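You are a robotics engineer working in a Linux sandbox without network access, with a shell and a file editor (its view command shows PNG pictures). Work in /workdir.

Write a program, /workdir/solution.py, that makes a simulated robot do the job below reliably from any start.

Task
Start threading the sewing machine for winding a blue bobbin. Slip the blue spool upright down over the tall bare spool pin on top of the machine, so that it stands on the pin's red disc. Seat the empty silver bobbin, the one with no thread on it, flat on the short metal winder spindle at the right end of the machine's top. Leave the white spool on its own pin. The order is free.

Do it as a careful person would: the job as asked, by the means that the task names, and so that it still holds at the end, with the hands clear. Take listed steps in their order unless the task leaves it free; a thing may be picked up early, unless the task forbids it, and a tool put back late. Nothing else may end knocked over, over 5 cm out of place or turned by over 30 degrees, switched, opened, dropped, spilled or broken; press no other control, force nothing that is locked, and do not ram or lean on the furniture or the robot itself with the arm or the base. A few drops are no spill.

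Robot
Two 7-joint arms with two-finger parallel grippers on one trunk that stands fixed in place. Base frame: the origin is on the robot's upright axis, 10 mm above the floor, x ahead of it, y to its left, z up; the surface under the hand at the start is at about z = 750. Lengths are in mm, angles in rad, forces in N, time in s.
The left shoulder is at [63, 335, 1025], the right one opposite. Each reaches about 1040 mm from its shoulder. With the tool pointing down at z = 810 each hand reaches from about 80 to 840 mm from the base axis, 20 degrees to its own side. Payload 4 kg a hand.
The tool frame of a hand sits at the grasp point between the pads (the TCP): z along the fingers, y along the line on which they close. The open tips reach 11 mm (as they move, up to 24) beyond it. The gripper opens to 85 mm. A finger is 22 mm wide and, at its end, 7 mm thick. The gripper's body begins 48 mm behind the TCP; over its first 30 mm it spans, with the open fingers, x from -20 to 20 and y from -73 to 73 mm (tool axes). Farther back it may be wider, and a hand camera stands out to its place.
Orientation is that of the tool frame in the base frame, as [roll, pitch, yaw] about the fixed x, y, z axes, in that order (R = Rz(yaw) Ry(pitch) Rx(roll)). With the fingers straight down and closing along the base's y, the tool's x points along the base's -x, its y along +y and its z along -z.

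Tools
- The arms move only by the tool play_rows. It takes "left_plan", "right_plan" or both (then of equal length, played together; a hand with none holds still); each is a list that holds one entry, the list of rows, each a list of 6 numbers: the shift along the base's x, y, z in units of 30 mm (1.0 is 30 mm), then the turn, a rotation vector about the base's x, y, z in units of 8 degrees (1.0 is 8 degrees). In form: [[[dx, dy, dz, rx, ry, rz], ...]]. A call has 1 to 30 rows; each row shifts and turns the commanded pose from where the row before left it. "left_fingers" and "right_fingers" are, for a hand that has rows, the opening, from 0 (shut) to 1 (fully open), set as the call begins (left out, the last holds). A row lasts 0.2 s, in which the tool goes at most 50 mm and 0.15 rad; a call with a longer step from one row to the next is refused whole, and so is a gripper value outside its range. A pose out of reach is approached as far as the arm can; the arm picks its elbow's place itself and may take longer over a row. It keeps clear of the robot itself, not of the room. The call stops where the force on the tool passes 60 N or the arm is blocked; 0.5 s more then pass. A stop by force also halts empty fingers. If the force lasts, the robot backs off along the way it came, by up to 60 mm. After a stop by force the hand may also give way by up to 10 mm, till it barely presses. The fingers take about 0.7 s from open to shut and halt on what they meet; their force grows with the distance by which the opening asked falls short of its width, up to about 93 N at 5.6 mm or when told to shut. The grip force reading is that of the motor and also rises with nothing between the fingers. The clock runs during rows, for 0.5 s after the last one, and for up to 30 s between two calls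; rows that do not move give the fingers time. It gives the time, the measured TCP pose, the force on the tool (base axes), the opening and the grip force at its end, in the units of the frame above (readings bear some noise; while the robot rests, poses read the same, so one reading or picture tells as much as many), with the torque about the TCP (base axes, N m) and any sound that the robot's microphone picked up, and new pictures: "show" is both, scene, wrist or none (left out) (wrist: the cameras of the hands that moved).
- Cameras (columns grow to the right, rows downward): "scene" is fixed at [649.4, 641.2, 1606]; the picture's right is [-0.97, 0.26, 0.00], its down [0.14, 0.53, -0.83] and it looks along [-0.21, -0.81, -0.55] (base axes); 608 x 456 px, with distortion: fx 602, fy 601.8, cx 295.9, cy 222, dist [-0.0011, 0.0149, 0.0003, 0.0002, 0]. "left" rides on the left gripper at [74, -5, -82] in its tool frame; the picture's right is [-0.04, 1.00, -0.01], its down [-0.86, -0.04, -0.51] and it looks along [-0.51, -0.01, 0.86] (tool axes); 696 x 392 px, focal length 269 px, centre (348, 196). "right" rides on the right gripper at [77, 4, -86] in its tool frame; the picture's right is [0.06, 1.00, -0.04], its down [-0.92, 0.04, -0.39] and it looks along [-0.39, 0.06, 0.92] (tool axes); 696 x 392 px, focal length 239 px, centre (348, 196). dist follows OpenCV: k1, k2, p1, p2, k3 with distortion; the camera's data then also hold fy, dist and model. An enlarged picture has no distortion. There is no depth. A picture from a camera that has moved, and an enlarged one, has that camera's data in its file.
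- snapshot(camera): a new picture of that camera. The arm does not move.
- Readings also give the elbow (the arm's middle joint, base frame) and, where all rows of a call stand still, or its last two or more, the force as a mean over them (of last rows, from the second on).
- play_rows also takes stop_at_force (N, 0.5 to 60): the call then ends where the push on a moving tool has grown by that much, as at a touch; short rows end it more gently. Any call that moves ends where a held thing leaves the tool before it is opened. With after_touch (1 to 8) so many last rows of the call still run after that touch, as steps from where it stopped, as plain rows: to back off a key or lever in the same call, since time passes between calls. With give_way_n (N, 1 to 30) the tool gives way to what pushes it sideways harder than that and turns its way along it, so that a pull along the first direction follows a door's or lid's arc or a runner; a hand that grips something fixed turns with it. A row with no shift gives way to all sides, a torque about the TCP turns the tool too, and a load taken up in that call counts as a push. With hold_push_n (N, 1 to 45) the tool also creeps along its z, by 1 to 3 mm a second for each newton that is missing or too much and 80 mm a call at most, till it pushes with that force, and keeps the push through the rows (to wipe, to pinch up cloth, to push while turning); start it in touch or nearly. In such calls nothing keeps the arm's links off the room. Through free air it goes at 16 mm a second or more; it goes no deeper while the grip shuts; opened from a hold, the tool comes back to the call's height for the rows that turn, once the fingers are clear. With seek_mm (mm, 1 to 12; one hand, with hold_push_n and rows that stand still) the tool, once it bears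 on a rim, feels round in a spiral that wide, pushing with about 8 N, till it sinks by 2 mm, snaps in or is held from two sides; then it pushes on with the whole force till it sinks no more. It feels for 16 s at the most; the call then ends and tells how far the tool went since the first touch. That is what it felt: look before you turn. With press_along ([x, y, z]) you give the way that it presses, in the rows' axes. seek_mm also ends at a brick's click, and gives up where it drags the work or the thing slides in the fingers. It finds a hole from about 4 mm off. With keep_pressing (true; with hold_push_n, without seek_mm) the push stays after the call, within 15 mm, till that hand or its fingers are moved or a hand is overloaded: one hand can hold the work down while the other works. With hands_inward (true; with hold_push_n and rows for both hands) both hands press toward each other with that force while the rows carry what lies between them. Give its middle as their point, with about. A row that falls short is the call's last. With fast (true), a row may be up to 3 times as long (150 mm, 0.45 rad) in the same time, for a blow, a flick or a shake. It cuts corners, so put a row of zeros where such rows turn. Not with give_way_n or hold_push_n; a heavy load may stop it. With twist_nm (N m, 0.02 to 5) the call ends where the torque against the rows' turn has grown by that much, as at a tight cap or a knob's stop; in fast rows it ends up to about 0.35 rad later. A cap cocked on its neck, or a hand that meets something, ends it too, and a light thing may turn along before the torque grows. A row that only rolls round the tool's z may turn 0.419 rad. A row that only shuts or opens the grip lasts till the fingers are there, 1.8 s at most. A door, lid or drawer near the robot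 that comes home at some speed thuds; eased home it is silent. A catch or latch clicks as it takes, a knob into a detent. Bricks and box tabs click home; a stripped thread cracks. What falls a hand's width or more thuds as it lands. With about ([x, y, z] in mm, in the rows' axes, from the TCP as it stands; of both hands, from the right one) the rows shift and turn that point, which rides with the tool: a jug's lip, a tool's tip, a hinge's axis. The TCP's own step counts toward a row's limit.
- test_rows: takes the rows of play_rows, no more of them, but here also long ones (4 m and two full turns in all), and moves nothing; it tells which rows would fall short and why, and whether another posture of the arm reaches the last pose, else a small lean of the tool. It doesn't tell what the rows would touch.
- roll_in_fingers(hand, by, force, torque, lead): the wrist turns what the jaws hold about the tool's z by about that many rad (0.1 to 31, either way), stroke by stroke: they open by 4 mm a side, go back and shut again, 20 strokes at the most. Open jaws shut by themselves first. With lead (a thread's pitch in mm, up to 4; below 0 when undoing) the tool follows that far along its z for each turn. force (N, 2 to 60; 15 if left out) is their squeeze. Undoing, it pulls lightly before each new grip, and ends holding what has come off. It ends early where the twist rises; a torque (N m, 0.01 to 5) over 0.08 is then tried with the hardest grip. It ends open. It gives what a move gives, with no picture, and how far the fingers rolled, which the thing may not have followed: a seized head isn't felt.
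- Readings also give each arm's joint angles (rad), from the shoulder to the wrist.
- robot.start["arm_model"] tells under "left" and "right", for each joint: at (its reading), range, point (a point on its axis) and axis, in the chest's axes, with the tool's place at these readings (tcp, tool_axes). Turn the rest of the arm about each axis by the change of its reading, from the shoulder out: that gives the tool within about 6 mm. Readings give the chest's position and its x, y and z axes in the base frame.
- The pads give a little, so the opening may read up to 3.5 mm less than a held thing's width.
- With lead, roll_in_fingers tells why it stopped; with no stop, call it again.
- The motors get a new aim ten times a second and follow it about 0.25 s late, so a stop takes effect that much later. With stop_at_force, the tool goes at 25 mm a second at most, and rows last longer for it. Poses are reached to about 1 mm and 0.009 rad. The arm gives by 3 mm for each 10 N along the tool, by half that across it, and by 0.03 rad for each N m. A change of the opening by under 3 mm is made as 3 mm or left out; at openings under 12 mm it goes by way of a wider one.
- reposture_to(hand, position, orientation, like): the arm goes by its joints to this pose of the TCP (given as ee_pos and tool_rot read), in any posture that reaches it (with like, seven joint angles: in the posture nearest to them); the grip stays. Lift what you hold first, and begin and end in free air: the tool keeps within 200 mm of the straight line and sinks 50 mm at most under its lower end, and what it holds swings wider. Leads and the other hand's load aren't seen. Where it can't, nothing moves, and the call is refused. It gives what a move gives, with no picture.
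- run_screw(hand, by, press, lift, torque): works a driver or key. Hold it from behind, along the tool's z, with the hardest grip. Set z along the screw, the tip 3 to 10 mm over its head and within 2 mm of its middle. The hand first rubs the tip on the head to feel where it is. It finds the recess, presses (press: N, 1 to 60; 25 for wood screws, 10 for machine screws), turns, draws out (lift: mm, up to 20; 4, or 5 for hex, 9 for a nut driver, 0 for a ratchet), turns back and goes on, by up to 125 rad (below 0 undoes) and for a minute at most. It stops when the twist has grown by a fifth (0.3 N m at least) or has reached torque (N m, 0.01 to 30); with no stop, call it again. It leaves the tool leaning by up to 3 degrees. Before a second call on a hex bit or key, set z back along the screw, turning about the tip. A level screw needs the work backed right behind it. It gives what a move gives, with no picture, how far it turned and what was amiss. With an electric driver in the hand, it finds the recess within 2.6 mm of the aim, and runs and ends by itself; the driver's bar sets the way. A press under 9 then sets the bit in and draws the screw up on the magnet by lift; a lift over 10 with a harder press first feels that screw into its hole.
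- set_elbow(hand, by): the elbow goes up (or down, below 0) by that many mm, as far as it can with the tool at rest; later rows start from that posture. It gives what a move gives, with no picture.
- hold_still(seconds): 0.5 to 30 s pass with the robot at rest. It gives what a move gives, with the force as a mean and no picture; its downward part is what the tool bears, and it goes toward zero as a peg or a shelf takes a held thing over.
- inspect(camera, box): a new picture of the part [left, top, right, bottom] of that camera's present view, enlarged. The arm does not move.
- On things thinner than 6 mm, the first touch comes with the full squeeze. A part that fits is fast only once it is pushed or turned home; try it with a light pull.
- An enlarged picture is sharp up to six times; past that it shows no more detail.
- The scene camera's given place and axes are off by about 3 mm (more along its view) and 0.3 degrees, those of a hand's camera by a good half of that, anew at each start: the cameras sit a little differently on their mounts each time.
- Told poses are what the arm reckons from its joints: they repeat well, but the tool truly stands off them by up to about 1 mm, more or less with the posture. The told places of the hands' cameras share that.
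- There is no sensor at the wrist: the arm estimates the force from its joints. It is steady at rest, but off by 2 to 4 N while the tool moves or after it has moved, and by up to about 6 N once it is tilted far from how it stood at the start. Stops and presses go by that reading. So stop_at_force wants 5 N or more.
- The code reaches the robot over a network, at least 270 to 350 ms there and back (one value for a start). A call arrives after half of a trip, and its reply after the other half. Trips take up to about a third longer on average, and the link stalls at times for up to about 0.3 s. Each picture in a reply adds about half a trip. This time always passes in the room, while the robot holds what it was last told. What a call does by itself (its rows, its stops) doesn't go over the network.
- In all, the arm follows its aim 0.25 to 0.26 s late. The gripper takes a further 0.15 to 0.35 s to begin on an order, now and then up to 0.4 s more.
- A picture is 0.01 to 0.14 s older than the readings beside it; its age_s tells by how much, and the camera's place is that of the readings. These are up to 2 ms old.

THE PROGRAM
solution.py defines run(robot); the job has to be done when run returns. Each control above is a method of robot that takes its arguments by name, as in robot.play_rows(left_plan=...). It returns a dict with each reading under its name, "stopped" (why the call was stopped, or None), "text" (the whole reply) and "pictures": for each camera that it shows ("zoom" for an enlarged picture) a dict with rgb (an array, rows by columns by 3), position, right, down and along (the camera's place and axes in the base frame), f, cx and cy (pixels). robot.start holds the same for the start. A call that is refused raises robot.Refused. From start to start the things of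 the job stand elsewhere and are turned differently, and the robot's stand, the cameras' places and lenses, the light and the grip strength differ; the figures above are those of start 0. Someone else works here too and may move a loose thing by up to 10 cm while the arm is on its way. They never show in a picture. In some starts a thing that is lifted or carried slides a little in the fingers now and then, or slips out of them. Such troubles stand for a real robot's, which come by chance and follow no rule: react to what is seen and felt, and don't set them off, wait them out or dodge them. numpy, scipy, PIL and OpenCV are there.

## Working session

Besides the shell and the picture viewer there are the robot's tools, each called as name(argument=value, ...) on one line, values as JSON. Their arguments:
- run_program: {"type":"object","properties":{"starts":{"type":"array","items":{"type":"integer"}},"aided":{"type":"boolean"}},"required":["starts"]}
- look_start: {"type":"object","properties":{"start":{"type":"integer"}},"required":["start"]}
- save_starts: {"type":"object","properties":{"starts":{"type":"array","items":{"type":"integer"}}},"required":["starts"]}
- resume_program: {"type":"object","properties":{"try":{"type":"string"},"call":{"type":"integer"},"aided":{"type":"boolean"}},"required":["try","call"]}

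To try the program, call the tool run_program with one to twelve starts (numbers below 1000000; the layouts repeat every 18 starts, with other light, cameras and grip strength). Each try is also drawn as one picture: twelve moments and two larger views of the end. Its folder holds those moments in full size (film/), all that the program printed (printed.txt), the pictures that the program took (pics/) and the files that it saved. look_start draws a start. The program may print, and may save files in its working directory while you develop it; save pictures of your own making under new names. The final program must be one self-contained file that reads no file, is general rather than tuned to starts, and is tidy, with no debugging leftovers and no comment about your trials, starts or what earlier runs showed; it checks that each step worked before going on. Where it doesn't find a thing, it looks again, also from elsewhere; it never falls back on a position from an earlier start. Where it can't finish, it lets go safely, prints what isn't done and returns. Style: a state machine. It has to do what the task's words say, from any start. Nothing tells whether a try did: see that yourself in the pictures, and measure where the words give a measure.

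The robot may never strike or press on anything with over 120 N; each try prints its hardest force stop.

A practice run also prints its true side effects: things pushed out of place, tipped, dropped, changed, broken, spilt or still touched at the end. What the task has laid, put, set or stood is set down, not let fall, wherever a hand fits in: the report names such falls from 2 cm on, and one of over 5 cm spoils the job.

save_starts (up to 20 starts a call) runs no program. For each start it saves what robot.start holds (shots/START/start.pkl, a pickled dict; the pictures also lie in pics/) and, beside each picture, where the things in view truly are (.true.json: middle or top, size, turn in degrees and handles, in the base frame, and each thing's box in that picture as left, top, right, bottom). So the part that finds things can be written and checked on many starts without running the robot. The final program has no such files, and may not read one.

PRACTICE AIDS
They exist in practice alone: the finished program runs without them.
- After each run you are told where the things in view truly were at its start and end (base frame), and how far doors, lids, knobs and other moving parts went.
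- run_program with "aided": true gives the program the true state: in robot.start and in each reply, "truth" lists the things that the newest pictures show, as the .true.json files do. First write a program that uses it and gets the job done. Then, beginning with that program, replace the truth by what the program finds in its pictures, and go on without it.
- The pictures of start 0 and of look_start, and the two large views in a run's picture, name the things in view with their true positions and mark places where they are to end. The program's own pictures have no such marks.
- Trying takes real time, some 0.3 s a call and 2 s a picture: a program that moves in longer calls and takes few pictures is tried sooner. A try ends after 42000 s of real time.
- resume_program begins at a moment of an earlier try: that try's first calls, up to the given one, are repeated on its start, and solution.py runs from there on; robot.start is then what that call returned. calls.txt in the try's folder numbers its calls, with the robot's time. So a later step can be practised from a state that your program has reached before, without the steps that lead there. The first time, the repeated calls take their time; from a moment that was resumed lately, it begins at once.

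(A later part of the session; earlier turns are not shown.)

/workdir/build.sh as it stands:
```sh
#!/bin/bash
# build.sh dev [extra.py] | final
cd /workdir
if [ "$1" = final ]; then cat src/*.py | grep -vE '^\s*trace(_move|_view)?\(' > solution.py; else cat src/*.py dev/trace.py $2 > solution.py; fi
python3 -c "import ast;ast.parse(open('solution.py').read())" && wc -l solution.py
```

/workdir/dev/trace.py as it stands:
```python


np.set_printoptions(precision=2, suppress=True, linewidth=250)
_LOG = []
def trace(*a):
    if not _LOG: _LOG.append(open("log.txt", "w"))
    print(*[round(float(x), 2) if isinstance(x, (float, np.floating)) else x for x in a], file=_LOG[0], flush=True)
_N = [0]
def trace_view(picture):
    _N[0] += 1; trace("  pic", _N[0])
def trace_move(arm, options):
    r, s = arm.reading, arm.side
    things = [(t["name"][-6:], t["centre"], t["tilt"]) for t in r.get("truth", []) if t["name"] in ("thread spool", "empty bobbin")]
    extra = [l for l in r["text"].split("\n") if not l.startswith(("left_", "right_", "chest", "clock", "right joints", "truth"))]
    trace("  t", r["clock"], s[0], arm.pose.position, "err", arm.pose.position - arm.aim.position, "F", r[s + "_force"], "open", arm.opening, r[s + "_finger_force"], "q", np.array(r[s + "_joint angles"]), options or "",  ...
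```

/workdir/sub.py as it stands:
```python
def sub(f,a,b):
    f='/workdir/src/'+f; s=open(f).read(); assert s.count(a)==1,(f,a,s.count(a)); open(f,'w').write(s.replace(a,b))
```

```bash
cd /workdir && sed -n 331,640p src/d_job.py
```

```text
        arm, level = self.arm, self.grasp_pose.position[2]
        touched = arm.feel_down(level + 14, step=2.5) or arm.feel_down(level - 12, step=0.87)
        reached = arm.pose.position[2]
        trace("touch", touched, reached - level)
        confirmations = sum(abs(old.position[2] - reached) < 1.2 for old in self.landings)
        if not touched or reached > level + leeway + 3 * confirmations:
            self.landings.append(arm.pose)
            raise Trouble("the fingers did not touch down at the expected height")
        arm.move(arm.aim.shifted(1.2 * UP))

    def part_axes(self, bore):
        """The axes of a part between the jaws whose bore points this way."""
        left = unit(self.arm.pose.axes[:, 1] * [-1, -1, 0])
        forward = unit(np.cross(left, bore))
        return np.column_stack([forward, left, np.cross(forward, left)])

    def close_on(self, top, bore, span):
        self.span = span
        self.arm.grip(span - 7)
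        pose = self.arm.pose
        self.held = Pose(pose.local(top) * [1, 0, 1], pose.axes.T @ self.part_axes(bore))
        self.good_grip = bore is UP
        if not self.holding():
            raise Trouble(f"the fingers did not close on the {self.part.name}")

    def grasp(self):
        arm, level = self.arm, self.grasp_pose.position[2]
        self.check_standing()
        if self.part is BOBBIN:
            self.touch_down(leeway=5)
        elif arm.feel_down(level, step=4, force=8) and arm.pose.position[2] > level + 6:
            self.landings.append(arm.pose)
            raise Trouble("the fingers met something on their way down")
        seen = self.check_standing()
        self.apparent_gauge = seen.radius
        self.close_on(seen.centre, UP, self.width)
        return State.CARRY

    # ------------------------------------------------------------ standing a fallen part up

    def lying_grip(self, centre, azimuth, lean):
        """The pose with the pads across the middle of the lying part and the fingertips on the ground."""
        axes = tool_axes(azimuth, lean)
        rise = np.abs(axes[2]) @ FINGERTIP - self.width / 2
        return Pose(centre - np.clip(0.27 * lean, -8, 8) * heading(azimuth) + rise * UP, axes)

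    def ways_over_lying(self, seen):
        """For the roomiest grip within reach: the way to a view from beside the lying part, and on to one from above."""
        machine = self.machine
        usual, usual_lean = (90, 0) if seen.centre[2] < self.seat_place[2] else (40, 40)
        offset = (azimuth_of(seen.axes) - machine.azimuth - usual) % 90
        ranked = []
        for swing in offset + np.array([-180, -90, 0, 90]):
            for lean in (0, 12, 25, 40, 55, -12, -25):
                grip = self.lying_grip(seen.centre, machine.azimuth + usual + swing, lean)
                over = self.arm.viewpoint(seen.centre, grip.axes, 80, back=2.5 * min(0, lean))
                endwise = abs(grip.axes[:, 1] @ seen.axes[:, 0]) > 0.7
                cost = max(self.hindrance(pose, seen.centre[2] - self.width / 2, self.height if endwise else self.width)
                           for pose in (grip, grip.shifted(70 * UP), over))
                ranked.append((cost + abs(swing) + abs(lean - usual_lean) + 60 * endwise, grip, over, endwise))
        for cost, grip, over, endwise in sorted(ranked, key=lambda entry: entry[0]):
            jaws = grip.axes[:, 1]
            beside = max((over.shifted(55 * side) for side in ([np.cross(jaws, UP)] if endwise else [jaws, -jaws])),
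                         key=lambda pose: min(machine.room(pose), self.arm.spare_reach(pose)))
            way = np.isfinite(cost) and self.route(beside, then=[over, grip.shifted(-12 * UP)])
            if way:
                return way, [over]
        return None

    def check_lying(self):
        seen = self.arm.sight_lying(self.part, self.place, self.lie, 9, least=0.22)
        if not seen or np.any(np.abs((seen.centre - self.place) @ self.part_axes(UP)[:, :2]) > [7, 4]):
            raise Trouble(f"the {self.part.name} is not between the fingers")

    def clear_spot(self):
        """A place on the open table that the other part does not take up."""
        other = BOBBIN if self.part is SPOOL else SPOOL
        spot, spare = self.machine.spot(-290, -130, 0), self.machine.spot(-330, -225, 0)
        if other in self.seated:
            return spot
        self.travel(self.arm.viewpoint(spot, self.machine.axes(90, 29), 200), FULL_OPENING)
        return spare if self.arm.sight(other.top, spot + other.height * UP, 48, least=0.5) else spot

    def fetch(self):
        """Take the fallen part across or endwise, and lay it down where the hand has room to swing."""
        arm = self.arm
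        self.setbacks[self.part] += 1
        if self.setbacks[self.part] > self.MAX_SETBACKS:
            return State.ABANDON
        endwise = abs(self.grasp_pose.axes[:, 1] @ heading(self.lie)) > 0.7
        span = self.height if endwise else self.width
        spot = self.clear_spot() + self.width / 2 * UP
        self.travel(self.grasp_pose.shifted((self.width + 10) * UP), span + 11)
        self.check_lying()
        self.touch_down(leeway=0.7 * self.width)
        forward = heading(azimuth_of(arm.pose.axes))
        self.close_on(self.place + self.height / 2 * forward, forward, span)
        self.place, self.lie, self.landings = spot, self.machine.azimuth + 115, []
        azimuth, lean = (self.lie - 90, 0) if endwise else (self.lie, lean_of(arm.aim.axes))
        self.grasp_pose = self.lying_grip(spot, azimuth, lean)
        self.travel(self.grasp_pose.shifted(28 * UP))
        if not arm.feel_down(self.grasp_pose.position[2] - 15, step=1):
            raise Trouble("the table was not felt")
        self.place = arm.pose.place(self.held.place([0, 0, -self.height / 2]))
        self.let_go(rise=12)
        return State.FIND if endwise else State.REGRIP

    def regrip(self):
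        """Take the lying part from the side of its upper face, so that a quarter turn stands it up."""
        arm, part = self.arm, self.part

        def swing_to(lean):
            self.grasp_pose = self.lying_grip(self.place, self.lie, lean)
            hover = self.grasp_pose.shifted(12 * UP)
            way = [arm.aim.raised_to(hover.position[2]), hover]
            self.follow(way if arm.can_follow(way) else None)

        bore = heading(self.lie)
        swing_to(-35)
        if not self.recognise(arm.sight(part.top, self.place + self.height / 2 * bore, 9, self.part_axes(bore))):
            bore = -bore
            swing_to(55)
            self.check_lying()
        self.touch_down(leeway=7)
        self.close_on(self.place + self.height / 2 * bore, bore, self.width)
        self.place = self.place + (self.height - self.width / 2) * UP
        return State.SET_DOWN

    def set_down(self):
        """Stand the part on the table, as nearly upright as the hand can lean, to take it with a fresh grip."""
        azimuth = azimuth_of(self.grasp_pose.axes)
        pose = self.upright_at(self.place - self.height * UP, azimuth)
        pose = Pose(pose.position, tool_axes(azimuth, np.clip(lean_of(pose.axes), -36, 58)))
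        self.travel(pose.raised_to(self.grasp_pose.position[2]).shifted(25 * UP))
        self.arm.feel_down(pose.position[2] - 12, step=1)
        self.let_go()
        return State.FIND

    # ------------------------------------------------------------ putting on

    def carry(self):
        """Lift the part and bring it over the machine's white top, where it shows clearly."""
        aim = self.arm.aim
        self.arm.move(aim.raised_to(min(aim.position[2] + 65, self.machine.clear_height)), step=10)
        foot = self.machine.frame.place(BARE_TOP) + max(42, self.part.pin_height + 9) * UP
        for swing in (0, -12, -24):
            goal = self.upright_at(foot, self.machine.azimuth + self.azimuth[self.part] + swing)
            way = self.route(goal.raised_to(self.machine.clear_height), then=[goal])
            if way:
                break
        self.follow(way)
        self.arm.move(goal, step=12, rest=2)
        return State.ALIGN

    def check_held(self):
        if not self.holding():
            raise Trouble(f"the {self.part.name} has left the fingers")

    def measure_held(self):
        """See how the part sits in the fingers now. Tells whether it could be made out."""
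        part, pose = self.part, self.arm.pose
        near, axes = pose.place(self.held.position), pose.axes @ self.held.axes
        view = self.arm.zoom(near, part.radius + 13)
        tries = (sight_face(view, part.top, near, 11, turn(axes[:, 1], pitch) @ axes, least=0.5)
                 for pitch in (0, 14, -14, 22, -22, 30, -30, 38, -38))
        seen = view and next(filter(None, tries), None)
        if not seen:
            return False
        top = seen.centre_for(self.apparent_gauge)
        pitches = np.arange(-45, 45.1, 0.5)
        evidence = pitch_evidence(view, part, top, axes, self.scale[part], pitches) - 0.2 * np.abs(pitches)
        pitch = pitches[evidence.argmax()]
        trace("held", "slide", (top - near) @ axes, "pitch", pitch, evidence.max())
        self.held = Pose(pose.local(top), pose.axes.T @ turn(axes[:, 1], pitch) @ axes)
        return True

    @property
    def foot_offset(self):
        """The lower end of the held part's bore, from its seat."""
        return self.arm.pose.place(self.held.place([0, 0, -self.height])) - self.seat_place

    def align(self):
        """Stand the part upright and bring its bore just over the pin, in steps that take out the arm's lag."""
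        arm, part = self.arm, self.part
        self.check_held()
        self.good_grip = self.measure_held()
        home = self.upright_at(self.seat_place, self.machine.azimuth + self.azimuth[part])
        over = home.shifted((part.pin_height + 14) * UP).raised_to(self.seat_place[2] + 65)
        if not (self.good_grip and 22 < lean_of(home.axes) < 60 and arm.can_follow([over, home])):
            self.good_grip = False
            raise Trouble(f"the {part.name} sits badly in the fingers")
        arm.move(over, step=8, rest=2)
        for gap in (10, 6.5, 3.5):
            arm.move(arm.aim.shifted((part.pin_height + gap) * UP - self.foot_offset), step=5, rest=1)
            trace("foot", self.foot_offset)
        return State.SEAT

    def check_not_slid(self):
        self.check_held()
        top = self.arm.pose.place(self.held.position)
        seen = self.arm.sight(self.part.seated_top, top, 6)
        trace("slid", seen and seen.centre - top)
        if not seen or level_gap(seen.centre, top) > 1:
            raise Trouble(f"the {self.part.name} has shifted in the fingers")

    def seat(self):
        """Slide the part down its pin; where it bears on the pin's end, feel for the bore."""
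        arm, part = self.arm, self.part
        self.check_not_slid()
        home = arm.aim.position[2] - self.foot_offset[2]
        for gap, step in ((part.pin_height - 6, 0.6), (6, 3.0), (-6, 0.8)):
            if arm.feel_down(home + gap, step):
                break
        trace("gap", self.foot_offset)
        self.check_held()
        if self.foot_offset[2] > 4:
            arm.seek_down(4)
            trace("gap after seek", self.foot_offset)
            self.check_held()
        top = self.seat_place + self.height * UP
        seen = self.foot_offset[2] < 7 and arm.sight(part.seated_top, top, 5, least=0.3)
        trace("before release", seen and seen.centre_for(self.apparent_gauge) - top)
        if not seen or level_gap(seen.centre, top) > 3.5:
            raise Trouble(f"the {part.name} did not go onto its pin")
        return State.RELEASE

    def let_go(self, rise=50):
        self.arm.grip(self.span + 7)
        self.held = None
        self.arm.move(self.arm.aim.shifted(rise * UP), step=7)

    def release(self):
        self.let_go()
        return State.VERIFY

    def sits_home(self, part):
        """Whether the part's upper face is on its pin's line and its own height above the seat."""
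        top = self.machine.seats[part] + part.height * self.scale[part] * UP
        axes = self.machine.axes(self.azimuth[part], self.lean[part])
        sightings = []
        for back in (0, 110, 70):
            self.travel(self.arm.viewpoint(self.machine.seats[part], axes, 98, back), 60)
            sightings += filter(None, [self.arm.sight(part.seated_top, top, 3)])
            if len(sightings) > 1:
                centre, miss = triangulate([sightings[0], sightings[-1]])
                trace("verify", centre - top, miss)
                if miss < 1 and level_gap(centre, top) < 2.5 and abs(centre[2] - top[2]) < 3:
                    return True
        return False

    def verify(self):
        if not self.sits_home(self.part):
            raise Trouble(f"the {self.part.name} is not seen on its seat")
        self.seated.add(self.part)
        self.machine.add(self.part)
        return State.CHOOSE

    # ------------------------------------------------------------ setbacks and the end

    def recover(self):
        """Go on with the part in hand, or set it down for a fresh grip, or search for it."""
        self.arm.play(np.zeros((3, 6)))
        if self.holding():
            retry, self.good_grip = self.good_grip, False
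            return State.CARRY if retry else State.SET_DOWN
        if self.held is None:
            return State.FIND
        self.held, self.place, self.landings = None, self.arm.pose.position, []
        self.arm.grip(self.span + 8)
        return State.VERIFY if level_gap(self.place, self.seat_place) < 20 else State.FIND

    def abandon(self):
        self.abandoned.add(self.part)
        if self.holding():
            self.set_down()
        return State.CHOOSE

    def review(self):
        """See once more that what was seated earlier has stayed so."""
        strays = {part for part in self.seated - {self.part} if not self.sits_home(part)}
        self.seated -= strays
        return State.CHOOSE if strays else State.WITHDRAW

    def withdraw(self):
        """Take the hand clear of everything."""
        if self.machine:
            self.travel(Pose(self.machine.spot(-260, -170, MACHINE_HEIGHT + 110), self.machine.axes(60, 40)))
        return State.DONE


def run(robot):
    Job(robot).run()
```

```bash
cd /workdir && ./build.sh final && (python3 -m pyflakes solution.py 2>&1 | head; grep -n "trace" solution.py; awk 'length>120{print FILENAME": "FNR": "length}' solution.py; grep -n "open(" solution.py)
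```

```text
1201 solution.py
python3.13: No module named pyflakes
204:def trace_circle(view, face, centre, radius, axes=LEVEL):
230:    sighting, share = trace_circle(view, face, centre, scale * face.gauge, axes)
solution.py: 964: 121
```

```bash
cd /workdir && python3 - <<'E'
from sub import sub
sub('d_job.py','"""For the roomiest grip within reach: the way to a view from beside the lying part, and on to one from above."""','"""For the roomiest grip in reach: the way to a view from beside the lying part, and on to one from above."""')
E
./build.sh final; python3 - <<'E'
import ast,re,collections
src=open('/workdir/solution.py').read()
t=ast.parse(src)
words=collections.Counter(re.findall(r'[A-Za-z_]\w*',src))
for n in ast.walk(t):
    if isinstance(n,(ast.FunctionDef,ast.ClassDef)) and words[n.name]<2: print('unused def',n.name)
    if isinstance(n,ast.FunctionDef):
        st={x.id for x in ast.walk(n) if isinstance(x,ast.Name) and isinstance(x.ctx,ast.Store)}
        ld={x.id for x in ast.walk(n) if isinstance(x,ast.Name) and isinstance(x.ctx,ast.Load)}
        args={a.arg for a in n.args.args}
        for v in (st|args)-ld-{'_','self'}: print('unused var',n.name,v)
for n in t.body:
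    if isinstance(n,ast.Assign):
        for x in n.targets:
            if words[x.id]<2: print('unused const',x.id)
attrs=collections.Counter((n.attr,type(n.ctx).__name__) for n in ast.walk(t) if isinstance(n,ast.Attribute))
for (a,c) in attrs:
    if c=='Store' and (a,'Load') not in attrs: print('unused attr',a)
E
```

```text
1201 solution.py
unused def park
unused def survey
unused def choose
unused def find
unused def approach
unused def fetch
unused def regrip
unused def carry
unused def align
unused def release
unused def verify
unused def recover
unused def abandon
unused def review
unused def withdraw
```

run_program(starts=[31,32,33,34,35,36,37,38,39,40,41,42])

```text
start 31: the program ran to its end; ended at 228 s after 141 calls; force stops 0; side effects: none; picture: runs/021_start31/film.png
truly, at the start (base frame, mm): thread spool middle [462.0, -81.0, 780.0], turned -97.0 degrees; right spool pin top [724.0, -27.0, 1047.0], turned -97.0 degrees; empty bobbin middle [364.0, -203.0, 762.0], turned 89.0 degrees; bobbin winder top [682.0, -89.0, 1050.0], turned -97.0 degrees; thread tension dial middle [674.0, 113.0, 1019.0], turned to -0.0 degrees (shut -90.0, open 90.0); bobbin winder switch middle [686.0, -61.0, 1054.0], slid to 0.0 (shut 0.0, open 10.0); speed slider middle [668.0, 51.0, 991.0], slid to 20.0 (shut 0.0, open 40.0); bobbin winder spindle middle [682.0, -89.0, 1051.0], turned to 0.0 degrees (shut 0.0, open 360.0); thread spool middle [729.0, 18.0, 1071.0], turned -97.0 degrees; take-up lever middle [703.0, 164.0, 1041.0], slid to 0.0 (shut -1.0, open 51.0); stitch pattern dial middle [628.0, -63.0, 941.0], turned to -60.0 degrees (shut -60.0, open 60.0); spool thread middle [734.0, 118.0, 1031.0]
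truly, at the end (base frame, mm): thread spool middle [723.0, -27.0, 1071.0], turned -139.0 degrees; right spool pin top [724.0, -27.0, 1047.0], turned -97.0 degrees; empty bobbin middle [682.0, -89.0, 1056.0], turned 46.0 degrees; bobbin winder top [682.0, -89.0, 1050.0], turned -97.0 degrees; bobbin winder spindle middle [682.0, -89.0, 1051.0], turned to 1.3 degrees (shut 0.0, open 360.0); bobbin winder switch middle [686.0, -61.0, 1054.0], slid to 0.0 (shut 0.0, open 10.0); handwheel middle [690.0, -141.0, 991.0], turned to 0.0 degrees (shut 0.0, open 360.0); stitch pattern dial middle [628.0, -63.0, 941.0], turned to -60.0 degrees (shut -60.0, open 60.0); thread spool middle [729.0, 18.0, 1071.0], turned -97.0 degrees; stitch length dial middle [628.0, -63.0, 877.0], turned to -50.0 degrees (shut -100.0, open 100.0); speed slider middle [668.0, 51.0, 991.0], slid to 20.0 (shut 0.0, open 40.0); sewing machine power switch middle [661.0, -130.0, 841.0], slid to 10.0 (shut 0.0, open 10.0); thread tension dial middle [674.0, 113.0, 1019.0], turned to -0.0 degrees (shut -90.0, open 90.0); sewing machine middle [714.0, 49.0, 929.0], turned -97.0 degrees; spool thread middle [734.0, 118.0, 1031.0]; take-up lever middle [703.0, 164.0, 1041.0], slid to 0.0 (shut -1.0, open 51.0)
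truly, parts that move: thread tension dial turns from -90 (shut) to 90 (open) degrees: -0 at the start, -0 to -0 on the way, -0 at the end; bobbin winder switch slides from 0 (shut) to 10 (open) mm: 0 at the start, 0 to 0 on the way, 0 at the end; speed slider slides from 0 (shut) to 40 (open) mm: 20 at the start, 20 to 20 on the way, 20 at the end; bobbin winder spindle turns from 0 (shut) to 360 (open) degrees: 0 at the start, 0 to 1.4 on the way, 1.3 at the end; take-up lever slides from -1 (shut) to 51 (open) mm: 0 at the start, 0 to 0 on the way, 0 at the end; stitch pattern dial turns from -60 (shut) to 60 (open) degrees: -60 at the start, -60 to -60 on the way, -60 at the end; handwheel turns from 0 (shut) to 360 (open) degrees: 0 at the start, 0 to 0 on the way, 0 at the end; stitch length dial turns from -100 (shut) to 100 (open) degrees: -50 at the start, -50 to -50 on the way, -50 at the end
approach: the blue spool is no longer where it was seen
The blue spool is seated.
The empty bobbin is seated.

start 32: the program ran to its end; ended at 208 s after 130 calls; force stops 0; side effects: none; picture: runs/021_start32/film.png
truly, at the start (base frame, mm): thread spool middle [452.0, -43.0, 776.0], turned -94.0 degrees; right spool pin top [712.0, 21.0, 1044.0], turned -94.0 degrees; empty bobbin middle [310.0, -44.0, 758.0], turned -76.0 degrees; bobbin winder top [673.0, -42.0, 1046.0], turned -94.0 degrees; thread tension dial middle [657.0, 160.0, 1015.0], turned to -0.0 degrees (shut -90.0, open 90.0); bobbin winder switch middle [675.0, -14.0, 1051.0], slid to 0.0 (shut 0.0, open 10.0); speed slider middle [653.0, 97.0, 987.0], slid to 20.0 (shut 0.0, open 40.0); thread spool middle [715.0, 67.0, 1068.0], turned -94.0 degrees; bobbin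 winder spindle middle [673.0, -42.0, 1048.0], turned to 0.0 degrees (shut 0.0, open 360.0); take-up lever middle [684.0, 212.0, 1038.0], slid to 0.0 (shut -1.0, open 51.0); stitch pattern dial middle [617.0, -18.0, 937.0], turned to -60.0 degrees (shut -60.0, open 60.0)
truly, at the end (base frame, mm): thread spool middle [712.0, 21.0, 1068.0], turned -139.0 degrees; right spool pin top [712.0, 21.0, 1044.0], turned -94.0 degrees; empty bobbin middle [673.0, -42.0, 1052.0], turned -100.0 degrees; bobbin winder top [673.0, -42.0, 1046.0], turned -94.0 degrees; bobbin winder spindle middle [673.0, -42.0, 1048.0], turned to -0.6 degrees (shut 0.0, open 360.0); bobbin winder switch middle [675.0, -14.0, 1051.0], slid to 0.0 (shut 0.0, open 10.0); handwheel middle [683.0, -94.0, 987.0], turned to 0.0 degrees (shut 0.0, open 360.0); stitch pattern dial middle [617.0, -18.0, 937.0], turned to -60.0 degrees (shut -60.0, open 60.0); thread spool middle [715.0, 67.0, 1068.0], turned -94.0 degrees; stitch length dial middle [617.0, -18.0, 873.0], turned to -50.0 degrees (shut -100.0, open 100.0); speed slider middle [653.0, 97.0, 987.0], slid to 20.0 (shut 0.0, open 40.0); sewing machine power switch middle [652.0, -83.0, 837.0], slid to 10.0 (shut 0.0, open 10.0); thread tension dial middle [657.0, 160.0, 1015.0], turned to -0.0 degrees (shut -90.0, open 90.0); sewing machine middle [699.0, 97.0, 925.0], turned -94.0 degrees; take-up lever middle [684.0, 212.0, 1038.0], slid to 0.0 (shut -1.0, open 51.0)
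truly, parts that move: thread tension dial turns from -90 (shut) to 90 (open) degrees: -0 at the start, -0 to -0 on the way, -0 at the end; bobbin winder switch slides from 0 (shut) to 10 (open) mm: 0 at the start, 0 to 0 on the way, 0 at the end; speed slider slides from 0 (shut) to 40 (open) mm: 20 at the start, 20 to 20 on the way, 20 at the end; bobbin winder spindle turns from 0 (shut) to 360 (open) degrees: 0 at the start, -0.7 to 0 on the way, -0.6 at the end; take-up lever slides from -1 (shut) to 51 (open) mm: 0 at the start, 0 to 0 on the way, 0 at the end; stitch pattern dial turns from -60 (shut) to 60 (open) degrees: -60 at the start, -60 to -60 on the way, -60 at the end; handwheel turns from 0 (shut) to 360 (open) degrees: 0 at the start, 0 to 0 on the way, 0 at the end; stitch length dial turns from -100 (shut) to 100 (open) degrees: -50 at the start, -50 to -50 on the way, -50 at the end
The blue spool is seated.
The empty bobbin is seated.

start 33: the program ran to its end; ended at 208 s after 128 calls; force stops 0; side effects: none; picture: runs/021_start33/film.png
truly, at the start (base frame, mm): thread spool middle [467.0, -59.0, 792.0], turned -88.0 degrees; right spool pin top [718.0, 32.0, 1060.0], turned -88.0 degrees; empty bobbin middle [505.0, -98.0, 774.0], turned 4.0 degrees; bobbin winder top [686.0, -35.0, 1062.0], turned -88.0 degrees; thread tension dial middle [649.0, 164.0, 1031.0], turned to -0.0 degrees (shut -90.0, open 90.0); take-up lever middle [671.0, 218.0, 1054.0], slid to 0.0 (shut -1.0, open 51.0); speed slider middle [652.0, 101.0, 1003.0], slid to 20.0 (shut 0.0, open 40.0); thread spool middle [717.0, 78.0, 1084.0], turned -88.0 degrees; bobbin winder switch middle [686.0, -7.0, 1066.0], slid to 0.0 (shut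 0.0, open 10.0); bobbin winder spindle middle [686.0, -35.0, 1063.0], turned to 0.0 degrees (shut 0.0, open 360.0)
truly, at the end (base frame, mm): thread spool middle [718.0, 33.0, 1084.0], turned -138.0 degrees; right spool pin top [718.0, 32.0, 1060.0], turned -88.0 degrees; empty bobbin middle [686.0, -35.0, 1068.0], turned -21.0 degrees; bobbin winder top [686.0, -35.0, 1062.0], turned -88.0 degrees; bobbin winder spindle middle [686.0, -35.0, 1063.0], turned to -0.0 degrees (shut 0.0, open 360.0); bobbin winder switch middle [686.0, -7.0, 1066.0], slid to 0.0 (shut 0.0, open 10.0); handwheel middle [702.0, -86.0, 1003.0], turned to 0.0 degrees (shut 0.0, open 360.0); stitch pattern dial middle [629.0, -18.0, 953.0], turned to -60.0 degrees (shut -60.0, open 60.0); thread spool middle [717.0, 78.0, 1084.0], turned -88.0 degrees; stitch length dial middle [629.0, -18.0, 889.0], turned to -50.0 degrees (shut -100.0, open 100.0); speed slider middle [652.0, 101.0, 1003.0], slid to 20.0 (shut 0.0, open 40.0); spool thread middle [720.0, 107.0, 1063.0]; sewing machine power switch middle [671.0, -79.0, 853.0], slid to 10.0 (shut 0.0, open 10.0); thread tension dial middle [649.0, 164.0, 1031.0], turned to -0.0 degrees (shut -90.0, open 90.0); sewing machine middle [697.0, 106.0, 941.0], turned -88.0 degrees; take-up lever middle [671.0, 218.0, 1054.0], slid to 0.0 (shut -1.0, open 51.0)
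truly, parts that move: thread tension dial turns from -90 (shut) to 90 (open) degrees: -0 at the start, -0 to -0 on the way, -0 at the end; take-up lever slides from -1 (shut) to 51 (open) mm: 0 at the start, 0 to 0 on the way, 0 at the end; speed slider slides from 0 (shut) to 40 (open) mm: 20 at the start, 20 to 20 on the way, 20 at the end; bobbin winder switch slides from 0 (shut) to 10 (open) mm: 0 at the start, 0 to 0 on the way, 0 at the end; bobbin winder spindle turns from 0 (shut) to 360 (open) degrees: 0 at the start, 0 to 2.7 on the way, -0 at the end; handwheel turns from 0 (shut) to 360 (open) degrees: 0 at the start, 0 to 0 on the way, 0 at the end; stitch pattern dial turns from -60 (shut) to 60 (open) degrees: -60 at the start, -60 to -60 on the way, -60 at the end; stitch length dial turns from -100 (shut) to 100 (open) degrees: -50 at the start, -50 to -50 on the way, -50 at the end
The blue spool is seated.
The empty bobbin is seated.

start 34: the program ran to its end; ended at 204 s after 127 calls; force stops 0; side effects: none; picture: runs/021_start34/film.png
truly, at the start (base frame, mm): thread spool middle [411.0, -78.0, 774.0], turned -90.0 degrees; right spool pin top [666.0, 4.0, 1042.0], turned -90.0 degrees; empty bobbin middle [422.0, -157.0, 756.0], turned 154.0 degrees; bobbin winder top [632.0, -61.0, 1044.0], turned -90.0 degrees; thread tension dial middle [601.0, 139.0, 1013.0], turned to -0.0 degrees (shut -90.0, open 90.0); take-up lever middle [624.0, 192.0, 1036.0], slid to 0.0 (shut -1.0, open 51.0); speed slider middle [602.0, 76.0, 985.0], slid to 20.0 (shut 0.0, open 40.0); thread spool middle [666.0, 50.0, 1066.0], turned -90.0 degrees; bobbin winder switch middle [632.0, -33.0, 1049.0], slid to 0.0 (shut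 0.0, open 10.0); bobbin winder spindle middle [632.0, -61.0, 1046.0], turned to 0.0 degrees (shut 0.0, open 360.0); spool thread middle [663.0, 145.0, 1026.0]; handwheel middle [645.0, -112.0, 985.0], turned to 0.0 degrees (shut 0.0, open 360.0); stitch pattern dial middle [575.0, -42.0, 935.0], turned to -60.0 degrees (shut -60.0, open 60.0)
truly, at the end (base frame, mm): thread spool middle [666.0, 4.0, 1066.0], turned -134.0 degrees; right spool pin top [666.0, 4.0, 1042.0], turned -90.0 degrees; empty bobbin middle [631.0, -62.0, 1050.0], turned 130.0 degrees; bobbin winder top [632.0, -61.0, 1044.0], turned -90.0 degrees; bobbin winder spindle middle [632.0, -61.0, 1046.0], turned to -0.4 degrees (shut 0.0, open 360.0); bobbin winder switch middle [632.0, -33.0, 1049.0], slid to 0.0 (shut 0.0, open 10.0); handwheel middle [645.0, -112.0, 985.0], turned to 0.0 degrees (shut 0.0, open 360.0); stitch pattern dial middle [575.0, -42.0, 935.0], turned to -60.0 degrees (shut -60.0, open 60.0); thread spool middle [666.0, 50.0, 1066.0], turned -90.0 degrees; stitch length dial middle [575.0, -42.0, 871.0], turned to -50.0 degrees (shut -100.0, open 100.0); speed slider middle [602.0, 76.0, 985.0], slid to 20.0 (shut 0.0, open 40.0); sewing machine power switch middle [614.0, -104.0, 835.0], slid to 10.0 (shut 0.0, open 10.0); thread tension dial middle [601.0, 139.0, 1013.0], turned to -0.0 degrees (shut -90.0, open 90.0); sewing machine middle [647.0, 79.0, 923.0], turned -90.0 degrees; spool thread middle [663.0, 145.0, 1026.0]; take-up lever middle [624.0, 192.0, 1036.0], slid to 0.0 (shut -1.0, open 51.0)
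truly, parts that move: thread tension dial turns from -90 (shut) to 90 (open) degrees: -0 at the start, -0 to -0 on the way, -0 at the end; take-up lever slides from -1 (shut) to 51 (open) mm: 0 at the start, 0 to 0 on the way, 0 at the end; speed slider slides from 0 (shut) to 40 (open) mm: 20 at the start, 20 to 20 on the way, 20 at the end; bobbin winder switch slides from 0 (shut) to 10 (open) mm: 0 at the start, 0 to 0 on the way, 0 at the end; bobbin winder spindle turns from 0 (shut) to 360 (open) degrees: 0 at the start, -0.7 to 0 on the way, -0.4 at the end; handwheel turns from 0 (shut) to 360 (open) degrees: 0 at the start, 0 to 0 on the way, 0 at the end; stitch pattern dial turns from -60 (shut) to 60 (open) degrees: -60 at the start, -60 to -60 on the way, -60 at the end; stitch length dial turns from -100 (shut) to 100 (open) degrees: -50 at the start, -50 to -50 on the way, -50 at the end
The blue spool is seated.
The empty bobbin is seated.

start 35: the program ran to its end; ended at 213 s after 132 calls; force stops 0; side effects: none; picture: runs/021_start35/film.png
truly, at the start (base frame, mm): thread spool middle [457.0, -43.0, 777.0], turned -91.0 degrees; right spool pin top [712.0, 37.0, 1045.0], turned -91.0 degrees; empty bobbin middle [343.0, -113.0, 759.0], turned -71.0 degrees; bobbin winder top [677.0, -28.0, 1047.0], turned -91.0 degrees; thread tension dial middle [648.0, 172.0, 1016.0], turned to -0.0 degrees (shut -90.0, open 90.0); take-up lever middle [672.0, 226.0, 1039.0], slid to 0.0 (shut -1.0, open 51.0); speed slider middle [649.0, 109.0, 988.0], slid to 20.0 (shut 0.0, open 40.0); spool thread middle [683.0, 183.0, 1029.0]; bobbin winder spindle middle [677.0, -28.0, 1048.0], turned to 0.0 degrees (shut 0.0,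 open 360.0); thread spool middle [713.0, 83.0, 1069.0], turned -91.0 degrees; bobbin winder switch middle [678.0, 0.0, 1051.0], slid to 0.0 (shut 0.0, open 10.0)
truly, at the end (base frame, mm): thread spool middle [712.0, 38.0, 1069.0], turned -133.0 degrees; right spool pin top [712.0, 37.0, 1045.0], turned -91.0 degrees; empty bobbin middle [678.0, -28.0, 1053.0], turned -95.0 degrees; bobbin winder top [677.0, -28.0, 1047.0], turned -91.0 degrees; bobbin winder spindle middle [677.0, -28.0, 1048.0], turned to -1.7 degrees (shut 0.0, open 360.0); bobbin winder switch middle [678.0, 0.0, 1051.0], slid to 0.0 (shut 0.0, open 10.0); handwheel middle [691.0, -79.0, 988.0], turned to 0.0 degrees (shut 0.0, open 360.0); stitch pattern dial middle [620.0, -8.0, 938.0], turned to -60.0 degrees (shut -60.0, open 60.0); thread spool middle [713.0, 83.0, 1069.0], turned -91.0 degrees; stitch length dial middle [620.0, -8.0, 874.0], turned to -50.0 degrees (shut -100.0, open 100.0); speed slider middle [649.0, 109.0, 988.0], slid to 20.0 (shut 0.0, open 40.0); sewing machine power switch middle [660.0, -71.0, 838.0], slid to 10.0 (shut 0.0, open 10.0); thread tension dial middle [648.0, 172.0, 1016.0], turned to -0.0 degrees (shut -90.0, open 90.0); spool thread middle [683.0, 183.0, 1029.0]; sewing machine middle [694.0, 112.0, 926.0], turned -91.0 degrees; take-up lever middle [672.0, 226.0, 1039.0], slid to 0.0 (shut -1.0, open 51.0)
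truly, parts that move: thread tension dial turns from -90 (shut) to 90 (open) degrees: -0 at the start, -0 to -0 on the way, -0 at the end; take-up lever slides from -1 (shut) to 51 (open) mm: 0 at the start, 0 to 0 on the way, 0 at the end; speed slider slides from 0 (shut) to 40 (open) mm: 20 at the start, 20 to 20 on the way, 20 at the end; bobbin winder spindle turns from 0 (shut) to 360 (open) degrees: 0 at the start, -2 to 0 on the way, -1.7 at the end; bobbin winder switch slides from 0 (shut) to 10 (open) mm: 0 at the start, 0 to 0 on the way, 0 at the end; handwheel turns from 0 (shut) to 360 (open) degrees: 0 at the start, 0 to 0 on the way, 0 at the end; stitch pattern dial turns from -60 (shut) to 60 (open) degrees: -60 at the start, -60 to -60 on the way, -60 at the end; stitch length dial turns from -100 (shut) to 100 (open) degrees: -50 at the start, -50 to -50 on the way, -50 at the end
The blue spool is seated.
The empty bobbin is seated.

start 36: the program ran to its end; ended at 207 s after 127 calls; force stops 0; side effects: none; picture: runs/021_start36/film.png
truly, at the start (base frame, mm): thread spool middle [433.0, -71.0, 774.0], turned -89.0 degrees; right spool pin top [686.0, 15.0, 1042.0], turned -89.0 degrees; empty bobbin middle [333.0, -164.0, 756.0], turned -82.0 degrees; bobbin winder top [653.0, -51.0, 1044.0], turned -89.0 degrees; thread tension dial middle [619.0, 149.0, 1013.0], turned to -0.0 degrees (shut -90.0, open 90.0); bobbin winder switch middle [653.0, -23.0, 1049.0], slid to 0.0 (shut 0.0, open 10.0); thread spool middle [686.0, 61.0, 1066.0], turned -89.0 degrees; speed slider middle [621.0, 86.0, 985.0], slid to 20.0 (shut 0.0, open 40.0); take-up lever middle [642.0, 203.0, 1036.0], slid to 0.0 (shut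 -1.0, open 51.0); bobbin winder spindle middle [653.0, -51.0, 1046.0], turned to 0.0 degrees (shut 0.0, open 360.0); stitch pattern dial middle [596.0, -33.0, 935.0], turned to -60.0 degrees (shut -60.0, open 60.0); handwheel middle [667.0, -102.0, 985.0], turned to 0.0 degrees (shut 0.0, open 360.0)
truly, at the end (base frame, mm): thread spool middle [686.0, 16.0, 1066.0], turned -132.0 degrees; right spool pin top [686.0, 15.0, 1042.0], turned -89.0 degrees; empty bobbin middle [653.0, -51.0, 1050.0], turned -108.0 degrees; bobbin winder top [653.0, -51.0, 1044.0], turned -89.0 degrees; bobbin winder spindle middle [653.0, -51.0, 1046.0], turned to -0.2 degrees (shut 0.0, open 360.0); bobbin winder switch middle [653.0, -23.0, 1049.0], slid to 0.0 (shut 0.0, open 10.0); handwheel middle [667.0, -102.0, 985.0], turned to 0.0 degrees (shut 0.0, open 360.0); stitch pattern dial middle [596.0, -33.0, 935.0], turned to -60.0 degrees (shut -60.0, open 60.0); thread spool middle [686.0, 61.0, 1066.0], turned -89.0 degrees; stitch length dial middle [596.0, -33.0, 871.0], turned to -50.0 degrees (shut -100.0, open 100.0); speed slider middle [621.0, 86.0, 985.0], slid to 20.0 (shut 0.0, open 40.0); sewing machine power switch middle [636.0, -94.0, 835.0], slid to 10.0 (shut 0.0, open 10.0); thread tension dial middle [619.0, 149.0, 1013.0], turned to -0.0 degrees (shut -90.0, open 90.0); sewing machine middle [666.0, 90.0, 923.0], turned -89.0 degrees; start-stop button middle [625.0, 173.0, 933.0], slid to -0.0 (shut 0.0, open 2.0)
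truly, parts that move: thread tension dial turns from -90 (shut) to 90 (open) degrees: -0 at the start, -0 to -0 on the way, -0 at the end; bobbin winder switch slides from 0 (shut) to 10 (open) mm: 0 at the start, 0 to 0 on the way, 0 at the end; speed slider slides from 0 (shut) to 40 (open) mm: 20 at the start, 20 to 20 on the way, 20 at the end; take-up lever slides from -1 (shut) to 51 (open) mm: 0 at the start, 0 to 0 on the way, 0 at the end; bobbin winder spindle turns from 0 (shut) to 360 (open) degrees: 0 at the start, -0.2 to 0 on the way, -0.2 at the end; stitch pattern dial turns from -60 (shut) to 60 (open) degrees: -60 at the start, -60 to -60 on the way, -60 at the end; handwheel turns from 0 (shut) to 360 (open) degrees: 0 at the start, 0 to 0 on the way, 0 at the end; stitch length dial turns from -100 (shut) to 100 (open) degrees: -50 at the start, -50 to -50 on the way, -50 at the end
The blue spool is seated.
The empty bobbin is seated.

start 37: the program ran to its end; ended at 235 s after 146 calls; force stops 0; side effects: none; picture: runs/021_start37/film.png
truly, at the start (base frame, mm): thread spool middle [455.0, 48.0, 781.0], turned -86.0 degrees; right spool pin top [702.0, 150.0, 1049.0], turned -86.0 degrees; empty bobbin middle [384.0, 18.0, 763.0], turned 9.0 degrees; bobbin winder top [673.0, 82.0, 1051.0], turned -86.0 degrees; thread tension dial middle [627.0, 279.0, 1020.0], turned to -0.0 degrees (shut -90.0, open 90.0); speed slider middle [633.0, 217.0, 992.0], slid to 20.0 (shut 0.0, open 40.0); take-up lever middle [646.0, 335.0, 1043.0], slid to 0.0 (shut -1.0, open 51.0); bobbin winder switch middle [671.0, 110.0, 1056.0], slid to 0.0 (shut 0.0, open 10.0); thread spool middle [699.0, 196.0, 1073.0], turned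 -86.0 degrees; bobbin winder spindle middle [673.0, 82.0, 1053.0], turned to 0.0 degrees (shut 0.0, open 360.0); stitch pattern dial middle [615.0, 97.0, 942.0], turned to -60.0 degrees (shut -60.0, open 60.0)
truly, at the end (base frame, mm): thread spool middle [702.0, 151.0, 1073.0], turned -122.0 degrees; right spool pin top [702.0, 150.0, 1049.0], turned -86.0 degrees; empty bobbin middle [674.0, 82.0, 1057.0], turned -17.0 degrees; bobbin winder top [673.0, 82.0, 1051.0], turned -86.0 degrees; bobbin winder spindle middle [673.0, 82.0, 1053.0], turned to -1.8 degrees (shut 0.0, open 360.0); bobbin winder switch middle [671.0, 110.0, 1056.0], slid to 0.0 (shut 0.0, open 10.0); handwheel middle [691.0, 32.0, 992.0], turned to 0.0 degrees (shut 0.0, open 360.0); stitch pattern dial middle [615.0, 97.0, 942.0], turned to -60.0 degrees (shut -60.0, open 60.0); thread spool middle [699.0, 196.0, 1073.0], turned -86.0 degrees; stitch length dial middle [615.0, 97.0, 878.0], turned to -50.0 degrees (shut -100.0, open 100.0); speed slider middle [633.0, 217.0, 992.0], slid to 20.0 (shut 0.0, open 40.0); sewing machine power switch middle [659.0, 38.0, 842.0], slid to 10.0 (shut 0.0, open 10.0); thread tension dial middle [627.0, 279.0, 1020.0], turned to -0.0 degrees (shut -90.0, open 90.0); take-up lever middle [646.0, 335.0, 1043.0], slid to 0.0 (shut -1.0, open 51.0); sewing machine middle [678.0, 224.0, 930.0], turned -86.0 degrees
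truly, parts that move: thread tension dial turns from -90 (shut) to 90 (open) degrees: -0 at the start, -0 to -0 on the way, -0 at the end; speed slider slides from 0 (shut) to 40 (open) mm: 20 at the start, 20 to 20 on the way, 20 at the end; take-up lever slides from -1 (shut) to 51 (open) mm: 0 at the start, 0 to 0 on the way, 0 at the end; bobbin winder switch slides from 0 (shut) to 10 (open) mm: 0 at the start, 0 to 0 on the way, 0 at the end; bobbin winder spindle turns from 0 (shut) to 360 (open) degrees: 0 at the start, -1.9 to 0 on the way, -1.8 at the end; stitch pattern dial turns from -60 (shut) to 60 (open) degrees: -60 at the start, -60 to -60 on the way, -60 at the end; handwheel turns from 0 (shut) to 360 (open) degrees: 0 at the start, 0 to 0 on the way, 0 at the end; stitch length dial turns from -100 (shut) to 100 (open) degrees: -50 at the start, -50 to -50 on the way, -50 at the end
approach: the blue spool is no longer where it was seen
The blue spool is seated.
The empty bobbin is seated.

start 38: the program ran to its end; ended at 247 s after 155 calls; force stops 0; side effects: none; picture: runs/021_start38/film.png
truly, at the start (base frame, mm): thread spool middle [425.0, -103.0, 787.0], turned -96.0 degrees; right spool pin top [686.0, -44.0, 1054.0], turned -96.0 degrees; empty bobbin middle [422.0, -310.0, 768.0], turned 60.0 degrees; bobbin winder top [646.0, -106.0, 1057.0], turned -96.0 degrees; take-up lever middle [662.0, 147.0, 1048.0], slid to 0.0 (shut -1.0, open 51.0); thread tension dial middle [633.0, 96.0, 1026.0], turned to -0.0 degrees (shut -90.0, open 90.0); acrylic extension table middle [619.0, 187.0, 805.0], turned -96.0 degrees; spool thread middle [679.0, 104.0, 1039.0]; needle threader lever middle [677.0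, 172.0, 892.0], slid to -0.1 (shut 0.0, open 11.0); tweezers middle [560.0, 471.0, 765.0], turned -57.0 degrees; bobbin winder spindle middle [646.0, -106.0, 1058.0], turned to 0.0 degrees (shut 0.0, open 360.0); bobbin door middle [638.0, 156.0, 824.0], turned to -0.0 degrees (shut 0.0, open 95.0); bobbin winder switch middle [648.0, -79.0, 1061.0], slid to 0.0 (shut 0.0, open 10.0)
truly, at the end (base frame, mm): thread spool middle [685.0, -43.0, 1078.0], turned -132.0 degrees; right spool pin top [686.0, -44.0, 1054.0], turned -96.0 degrees; empty bobbin middle [645.0, -106.0, 1062.0], turned -25.0 degrees; bobbin winder top [646.0, -106.0, 1057.0], turned -96.0 degrees; bobbin winder spindle middle [646.0, -106.0, 1058.0], turned to -1.3 degrees (shut 0.0, open 360.0); bobbin winder switch middle [648.0, -79.0, 1061.0], slid to 0.0 (shut 0.0, open 10.0); handwheel middle [655.0, -158.0, 998.0], turned to 0.0 degrees (shut 0.0, open 360.0); stitch pattern dial middle [591.0, -82.0, 948.0], turned to -60.0 degrees (shut -60.0, open 60.0); thread spool middle [690.0, 2.0, 1078.0], turned -96.0 degrees; stitch length dial middle [591.0, -82.0, 884.0], turned to -50.0 degrees (shut -100.0, open 100.0); speed slider middle [629.0, 33.0, 998.0], slid to 20.0 (shut 0.0, open 40.0); sewing machine power switch middle [625.0, -148.0, 848.0], slid to 10.0 (shut 0.0, open 10.0); thread tension dial middle [633.0, 96.0, 1026.0], turned to -0.0 degrees (shut -90.0, open 90.0); sewing machine middle [674.0, 32.0, 936.0], turned -96.0 degrees; spool thread middle [679.0, 104.0, 1039.0]; take-up lever middle [662.0, 147.0, 1048.0], slid to 0.0 (shut -1.0, open 51.0)
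truly, parts that move: take-up lever slides from -1 (shut) to 51 (open) mm: 0 at the start, 0 to 0 on the way, 0 at the end; thread tension dial turns from -90 (shut) to 90 (open) degrees: -0 at the start, -0 to -0 on the way, -0 at the end; needle threader lever slides from 0 (shut) to 11 (open) mm: -0.1 at the start, -0.1 to -0.1 on the way, -0.1 at the end; bobbin winder spindle turns from 0 (shut) to 360 (open) degrees: 0 at the start, -1.3 to 0 on the way, -1.3 at the end; bobbin door turns from 0 (shut) to 95 (open) degrees: -0 at the start, -0 to -0 on the way, -0 at the end; bobbin winder switch slides from 0 (shut) to 10 (open) mm: 0 at the start, 0 to 0 on the way, 0 at the end; handwheel turns from 0 (shut) to 360 (open) degrees: 0 at the start, 0 to 0 on the way, 0 at the end; stitch pattern dial turns from -60 (shut) to 60 (open) degrees: -60 at the start, -60 to -60 on the way, -60 at the end
approach: the blue spool is no longer where it was seen
The blue spool is seated.
The empty bobbin is seated.

start 39: the program ran to its end; ended at 210 s after 132 calls; force stops 0; side effects: none; picture: runs/021_start39/film.png
truly, at the start (base frame, mm): thread spool middle [495.0, -23.0, 783.0], turned -94.0 degrees; right spool pin top [754.0, 44.0, 1051.0], turned -94.0 degrees; empty bobbin middle [330.0, -97.0, 765.0], turned 179.0 degrees; bobbin winder top [715.0, -20.0, 1053.0], turned -94.0 degrees; thread tension dial middle [697.0, 182.0, 1022.0], turned to -0.0 degrees (shut -90.0, open 90.0); bobbin winder switch middle [717.0, 8.0, 1057.0], slid to 0.0 (shut 0.0, open 10.0); speed slider middle [695.0, 119.0, 994.0], slid to 20.0 (shut 0.0, open 40.0); bobbin winder spindle middle [715.0, -20.0, 1054.0], turned to 0.0 degrees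 (shut 0.0, open 360.0); take-up lever middle [724.0, 234.0, 1044.0], slid to 0.0 (shut -1.0, open 51.0); thread spool middle [757.0, 90.0, 1075.0], turned -94.0 degrees
truly, at the end (base frame, mm): thread spool middle [754.0, 44.0, 1075.0], turned -137.0 degrees; right spool pin top [754.0, 44.0, 1051.0], turned -94.0 degrees; empty bobbin middle [715.0, -20.0, 1059.0], turned 153.0 degrees; bobbin winder top [715.0, -20.0, 1053.0], turned -94.0 degrees; bobbin winder spindle middle [715.0, -20.0, 1054.0], turned to -1.9 degrees (shut 0.0, open 360.0); bobbin winder switch middle [717.0, 8.0, 1057.0], slid to 0.0 (shut 0.0, open 10.0); handwheel middle [726.0, -72.0, 994.0], turned to 0.0 degrees (shut 0.0, open 360.0); stitch pattern dial middle [660.0, 3.0, 944.0], turned to -60.0 degrees (shut -60.0, open 60.0); stitch length dial middle [660.0, 3.0, 880.0], turned to -50.0 degrees (shut -100.0, open 100.0); thread spool middle [757.0, 90.0, 1075.0], turned -94.0 degrees; speed slider middle [695.0, 119.0, 994.0], slid to 20.0 (shut 0.0, open 40.0); sewing machine power switch middle [696.0, -62.0, 844.0], slid to 10.0 (shut 0.0, open 10.0); thread tension dial middle [697.0, 182.0, 1022.0], turned to -0.0 degrees (shut -90.0, open 90.0); spool thread middle [738.0, 181.0, 1038.0]; sewing machine middle [740.0, 119.0, 932.0], turned -94.0 degrees; take-up lever middle [724.0, 234.0, 1044.0], slid to 0.0 (shut -1.0, open 51.0)
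truly, parts that move: thread tension dial turns from -90 (shut) to 90 (open) degrees: -0 at the start, -0 to -0 on the way, -0 at the end; bobbin winder switch slides from 0 (shut) to 10 (open) mm: 0 at the start, 0 to 0 on the way, 0 at the end; speed slider slides from 0 (shut) to 40 (open) mm: 20 at the start, 20 to 20 on the way, 20 at the end; bobbin winder spindle turns from 0 (shut) to 360 (open) degrees: 0 at the start, -1.9 to 0 on the way, -1.9 at the end; take-up lever slides from -1 (shut) to 51 (open) mm: 0 at the start, 0 to 0 on the way, 0 at the end; handwheel turns from 0 (shut) to 360 (open) degrees: 0 at the start, 0 to 0 on the way, 0 at the end; stitch pattern dial turns from -60 (shut) to 60 (open) degrees: -60 at the start, -60 to -60 on the way, -60 at the end; stitch length dial turns from -100 (shut) to 100 (open) degrees: -50 at the start, -50 to -50 on the way, -50 at the end
The blue spool is seated.
The empty bobbin is seated.

start 40: the program ran to its end; ended at 206 s after 127 calls; force stops 0; side effects: none; picture: runs/021_start40/film.png
truly, at the start (base frame, mm): thread spool middle [423.0, -65.0, 786.0], turned -89.0 degrees; right spool pin top [675.0, 24.0, 1054.0], turned -89.0 degrees; empty bobbin middle [414.0, -194.0, 768.0], turned -171.0 degrees; bobbin winder top [643.0, -43.0, 1056.0], turned -89.0 degrees; take-up lever middle [629.0, 211.0, 1047.0], slid to 0.0 (shut -1.0, open 51.0); thread tension dial middle [607.0, 157.0, 1025.0], turned to -0.0 degrees (shut -90.0, open 90.0); spool thread middle [652.0, 170.0, 1038.0]; reverse button middle [612.0, 193.0, 915.0], slid to -0.0 (shut 0.0, open 2.0); acrylic extension table middle [582.0, 246.0, 805.0], turned -89.0 degrees; speed slider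 middle [610.0, 94.0, 997.0], slid to 20.0 (shut 0.0, open 40.0); bobbin door middle [605.0, 217.0, 824.0], turned to -0.0 degrees (shut 0.0, open 95.0); thread spool middle [675.0, 70.0, 1078.0], turned -89.0 degrees; feed dog middle [641.0, 219.0, 845.0], slid to 0.0 (shut -3.0, open 3.0); presser foot lifter middle [713.0, 196.0, 947.0], turned to 1.0 degrees (shut 0.0, open 50.0); bobbin winder spindle middle [643.0, -43.0, 1057.0], turned to 0.0 degrees (shut 0.0, open 360.0); bobbin winder switch middle [642.0, -15.0, 1060.0], slid to 0.0 (shut 0.0, open 10.0)
truly, at the end (base frame, mm): thread spool middle [676.0, 24.0, 1078.0], turned -143.0 degrees; right spool pin top [675.0, 24.0, 1054.0], turned -89.0 degrees; empty bobbin middle [643.0, -43.0, 1062.0], turned 148.0 degrees; bobbin winder top [643.0, -43.0, 1056.0], turned -89.0 degrees; bobbin winder spindle middle [643.0, -43.0, 1057.0], turned to -0.5 degrees (shut 0.0, open 360.0); bobbin winder switch middle [642.0, -15.0, 1060.0], slid to 0.0 (shut 0.0, open 10.0); handwheel middle [657.0, -93.0, 997.0], turned to 0.0 degrees (shut 0.0, open 360.0); stitch pattern dial middle [585.0, -25.0, 947.0], turned to -60.0 degrees (shut -60.0, open 60.0); thread spool middle [675.0, 70.0, 1078.0], turned -89.0 degrees; stitch length dial middle [585.0, -25.0, 883.0], turned to -50.0 degrees (shut -100.0, open 100.0); speed slider middle [610.0, 94.0, 997.0], slid to 20.0 (shut 0.0, open 40.0); thread tension dial middle [607.0, 157.0, 1025.0], turned to -0.0 degrees (shut -90.0, open 90.0); sewing machine power switch middle [626.0, -86.0, 847.0], slid to 10.0 (shut 0.0, open 10.0); take-up lever middle [629.0, 211.0, 1047.0], slid to 0.0 (shut -1.0, open 51.0); sewing machine middle [655.0, 98.0, 935.0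], turned -89.0 degrees; acrylic extension table middle [582.0, 246.0, 805.0], turned -89.0 degrees
truly, parts that move: take-up lever slides from -1 (shut) to 51 (open) mm: 0 at the start, 0 to 0 on the way, 0 at the end; thread tension dial turns from -90 (shut) to 90 (open) degrees: -0 at the start, -0 to -0 on the way, -0 at the end; reverse button slides from 0 (shut) to 2 (open) mm: -0 at the start, -0 to -0 on the way, -0 at the end; speed slider slides from 0 (shut) to 40 (open) mm: 20 at the start, 20 to 20 on the way, 20 at the end; bobbin door turns from 0 (shut) to 95 (open) degrees: -0 at the start, -0 to -0 on the way, -0 at the end; feed dog slides from -3 (shut) to 3 (open) mm: 0 at the start, 0 to 0 on the way, 0 at the end; presser foot lifter turns from 0 (shut) to 50 (open) degrees: 1 at the start, 1 to 1.1 on the way, 1.1 at the end; bobbin winder spindle turns from 0 (shut) to 360 (open) degrees: 0 at the start, -0.6 to 0 on the way, -0.5 at the end
The blue spool is seated.
The empty bobbin is seated.

start 41: the program ran to its end; ended at 208 s after 127 calls; force stops 0; side effects: none; picture: runs/021_start41/film.png
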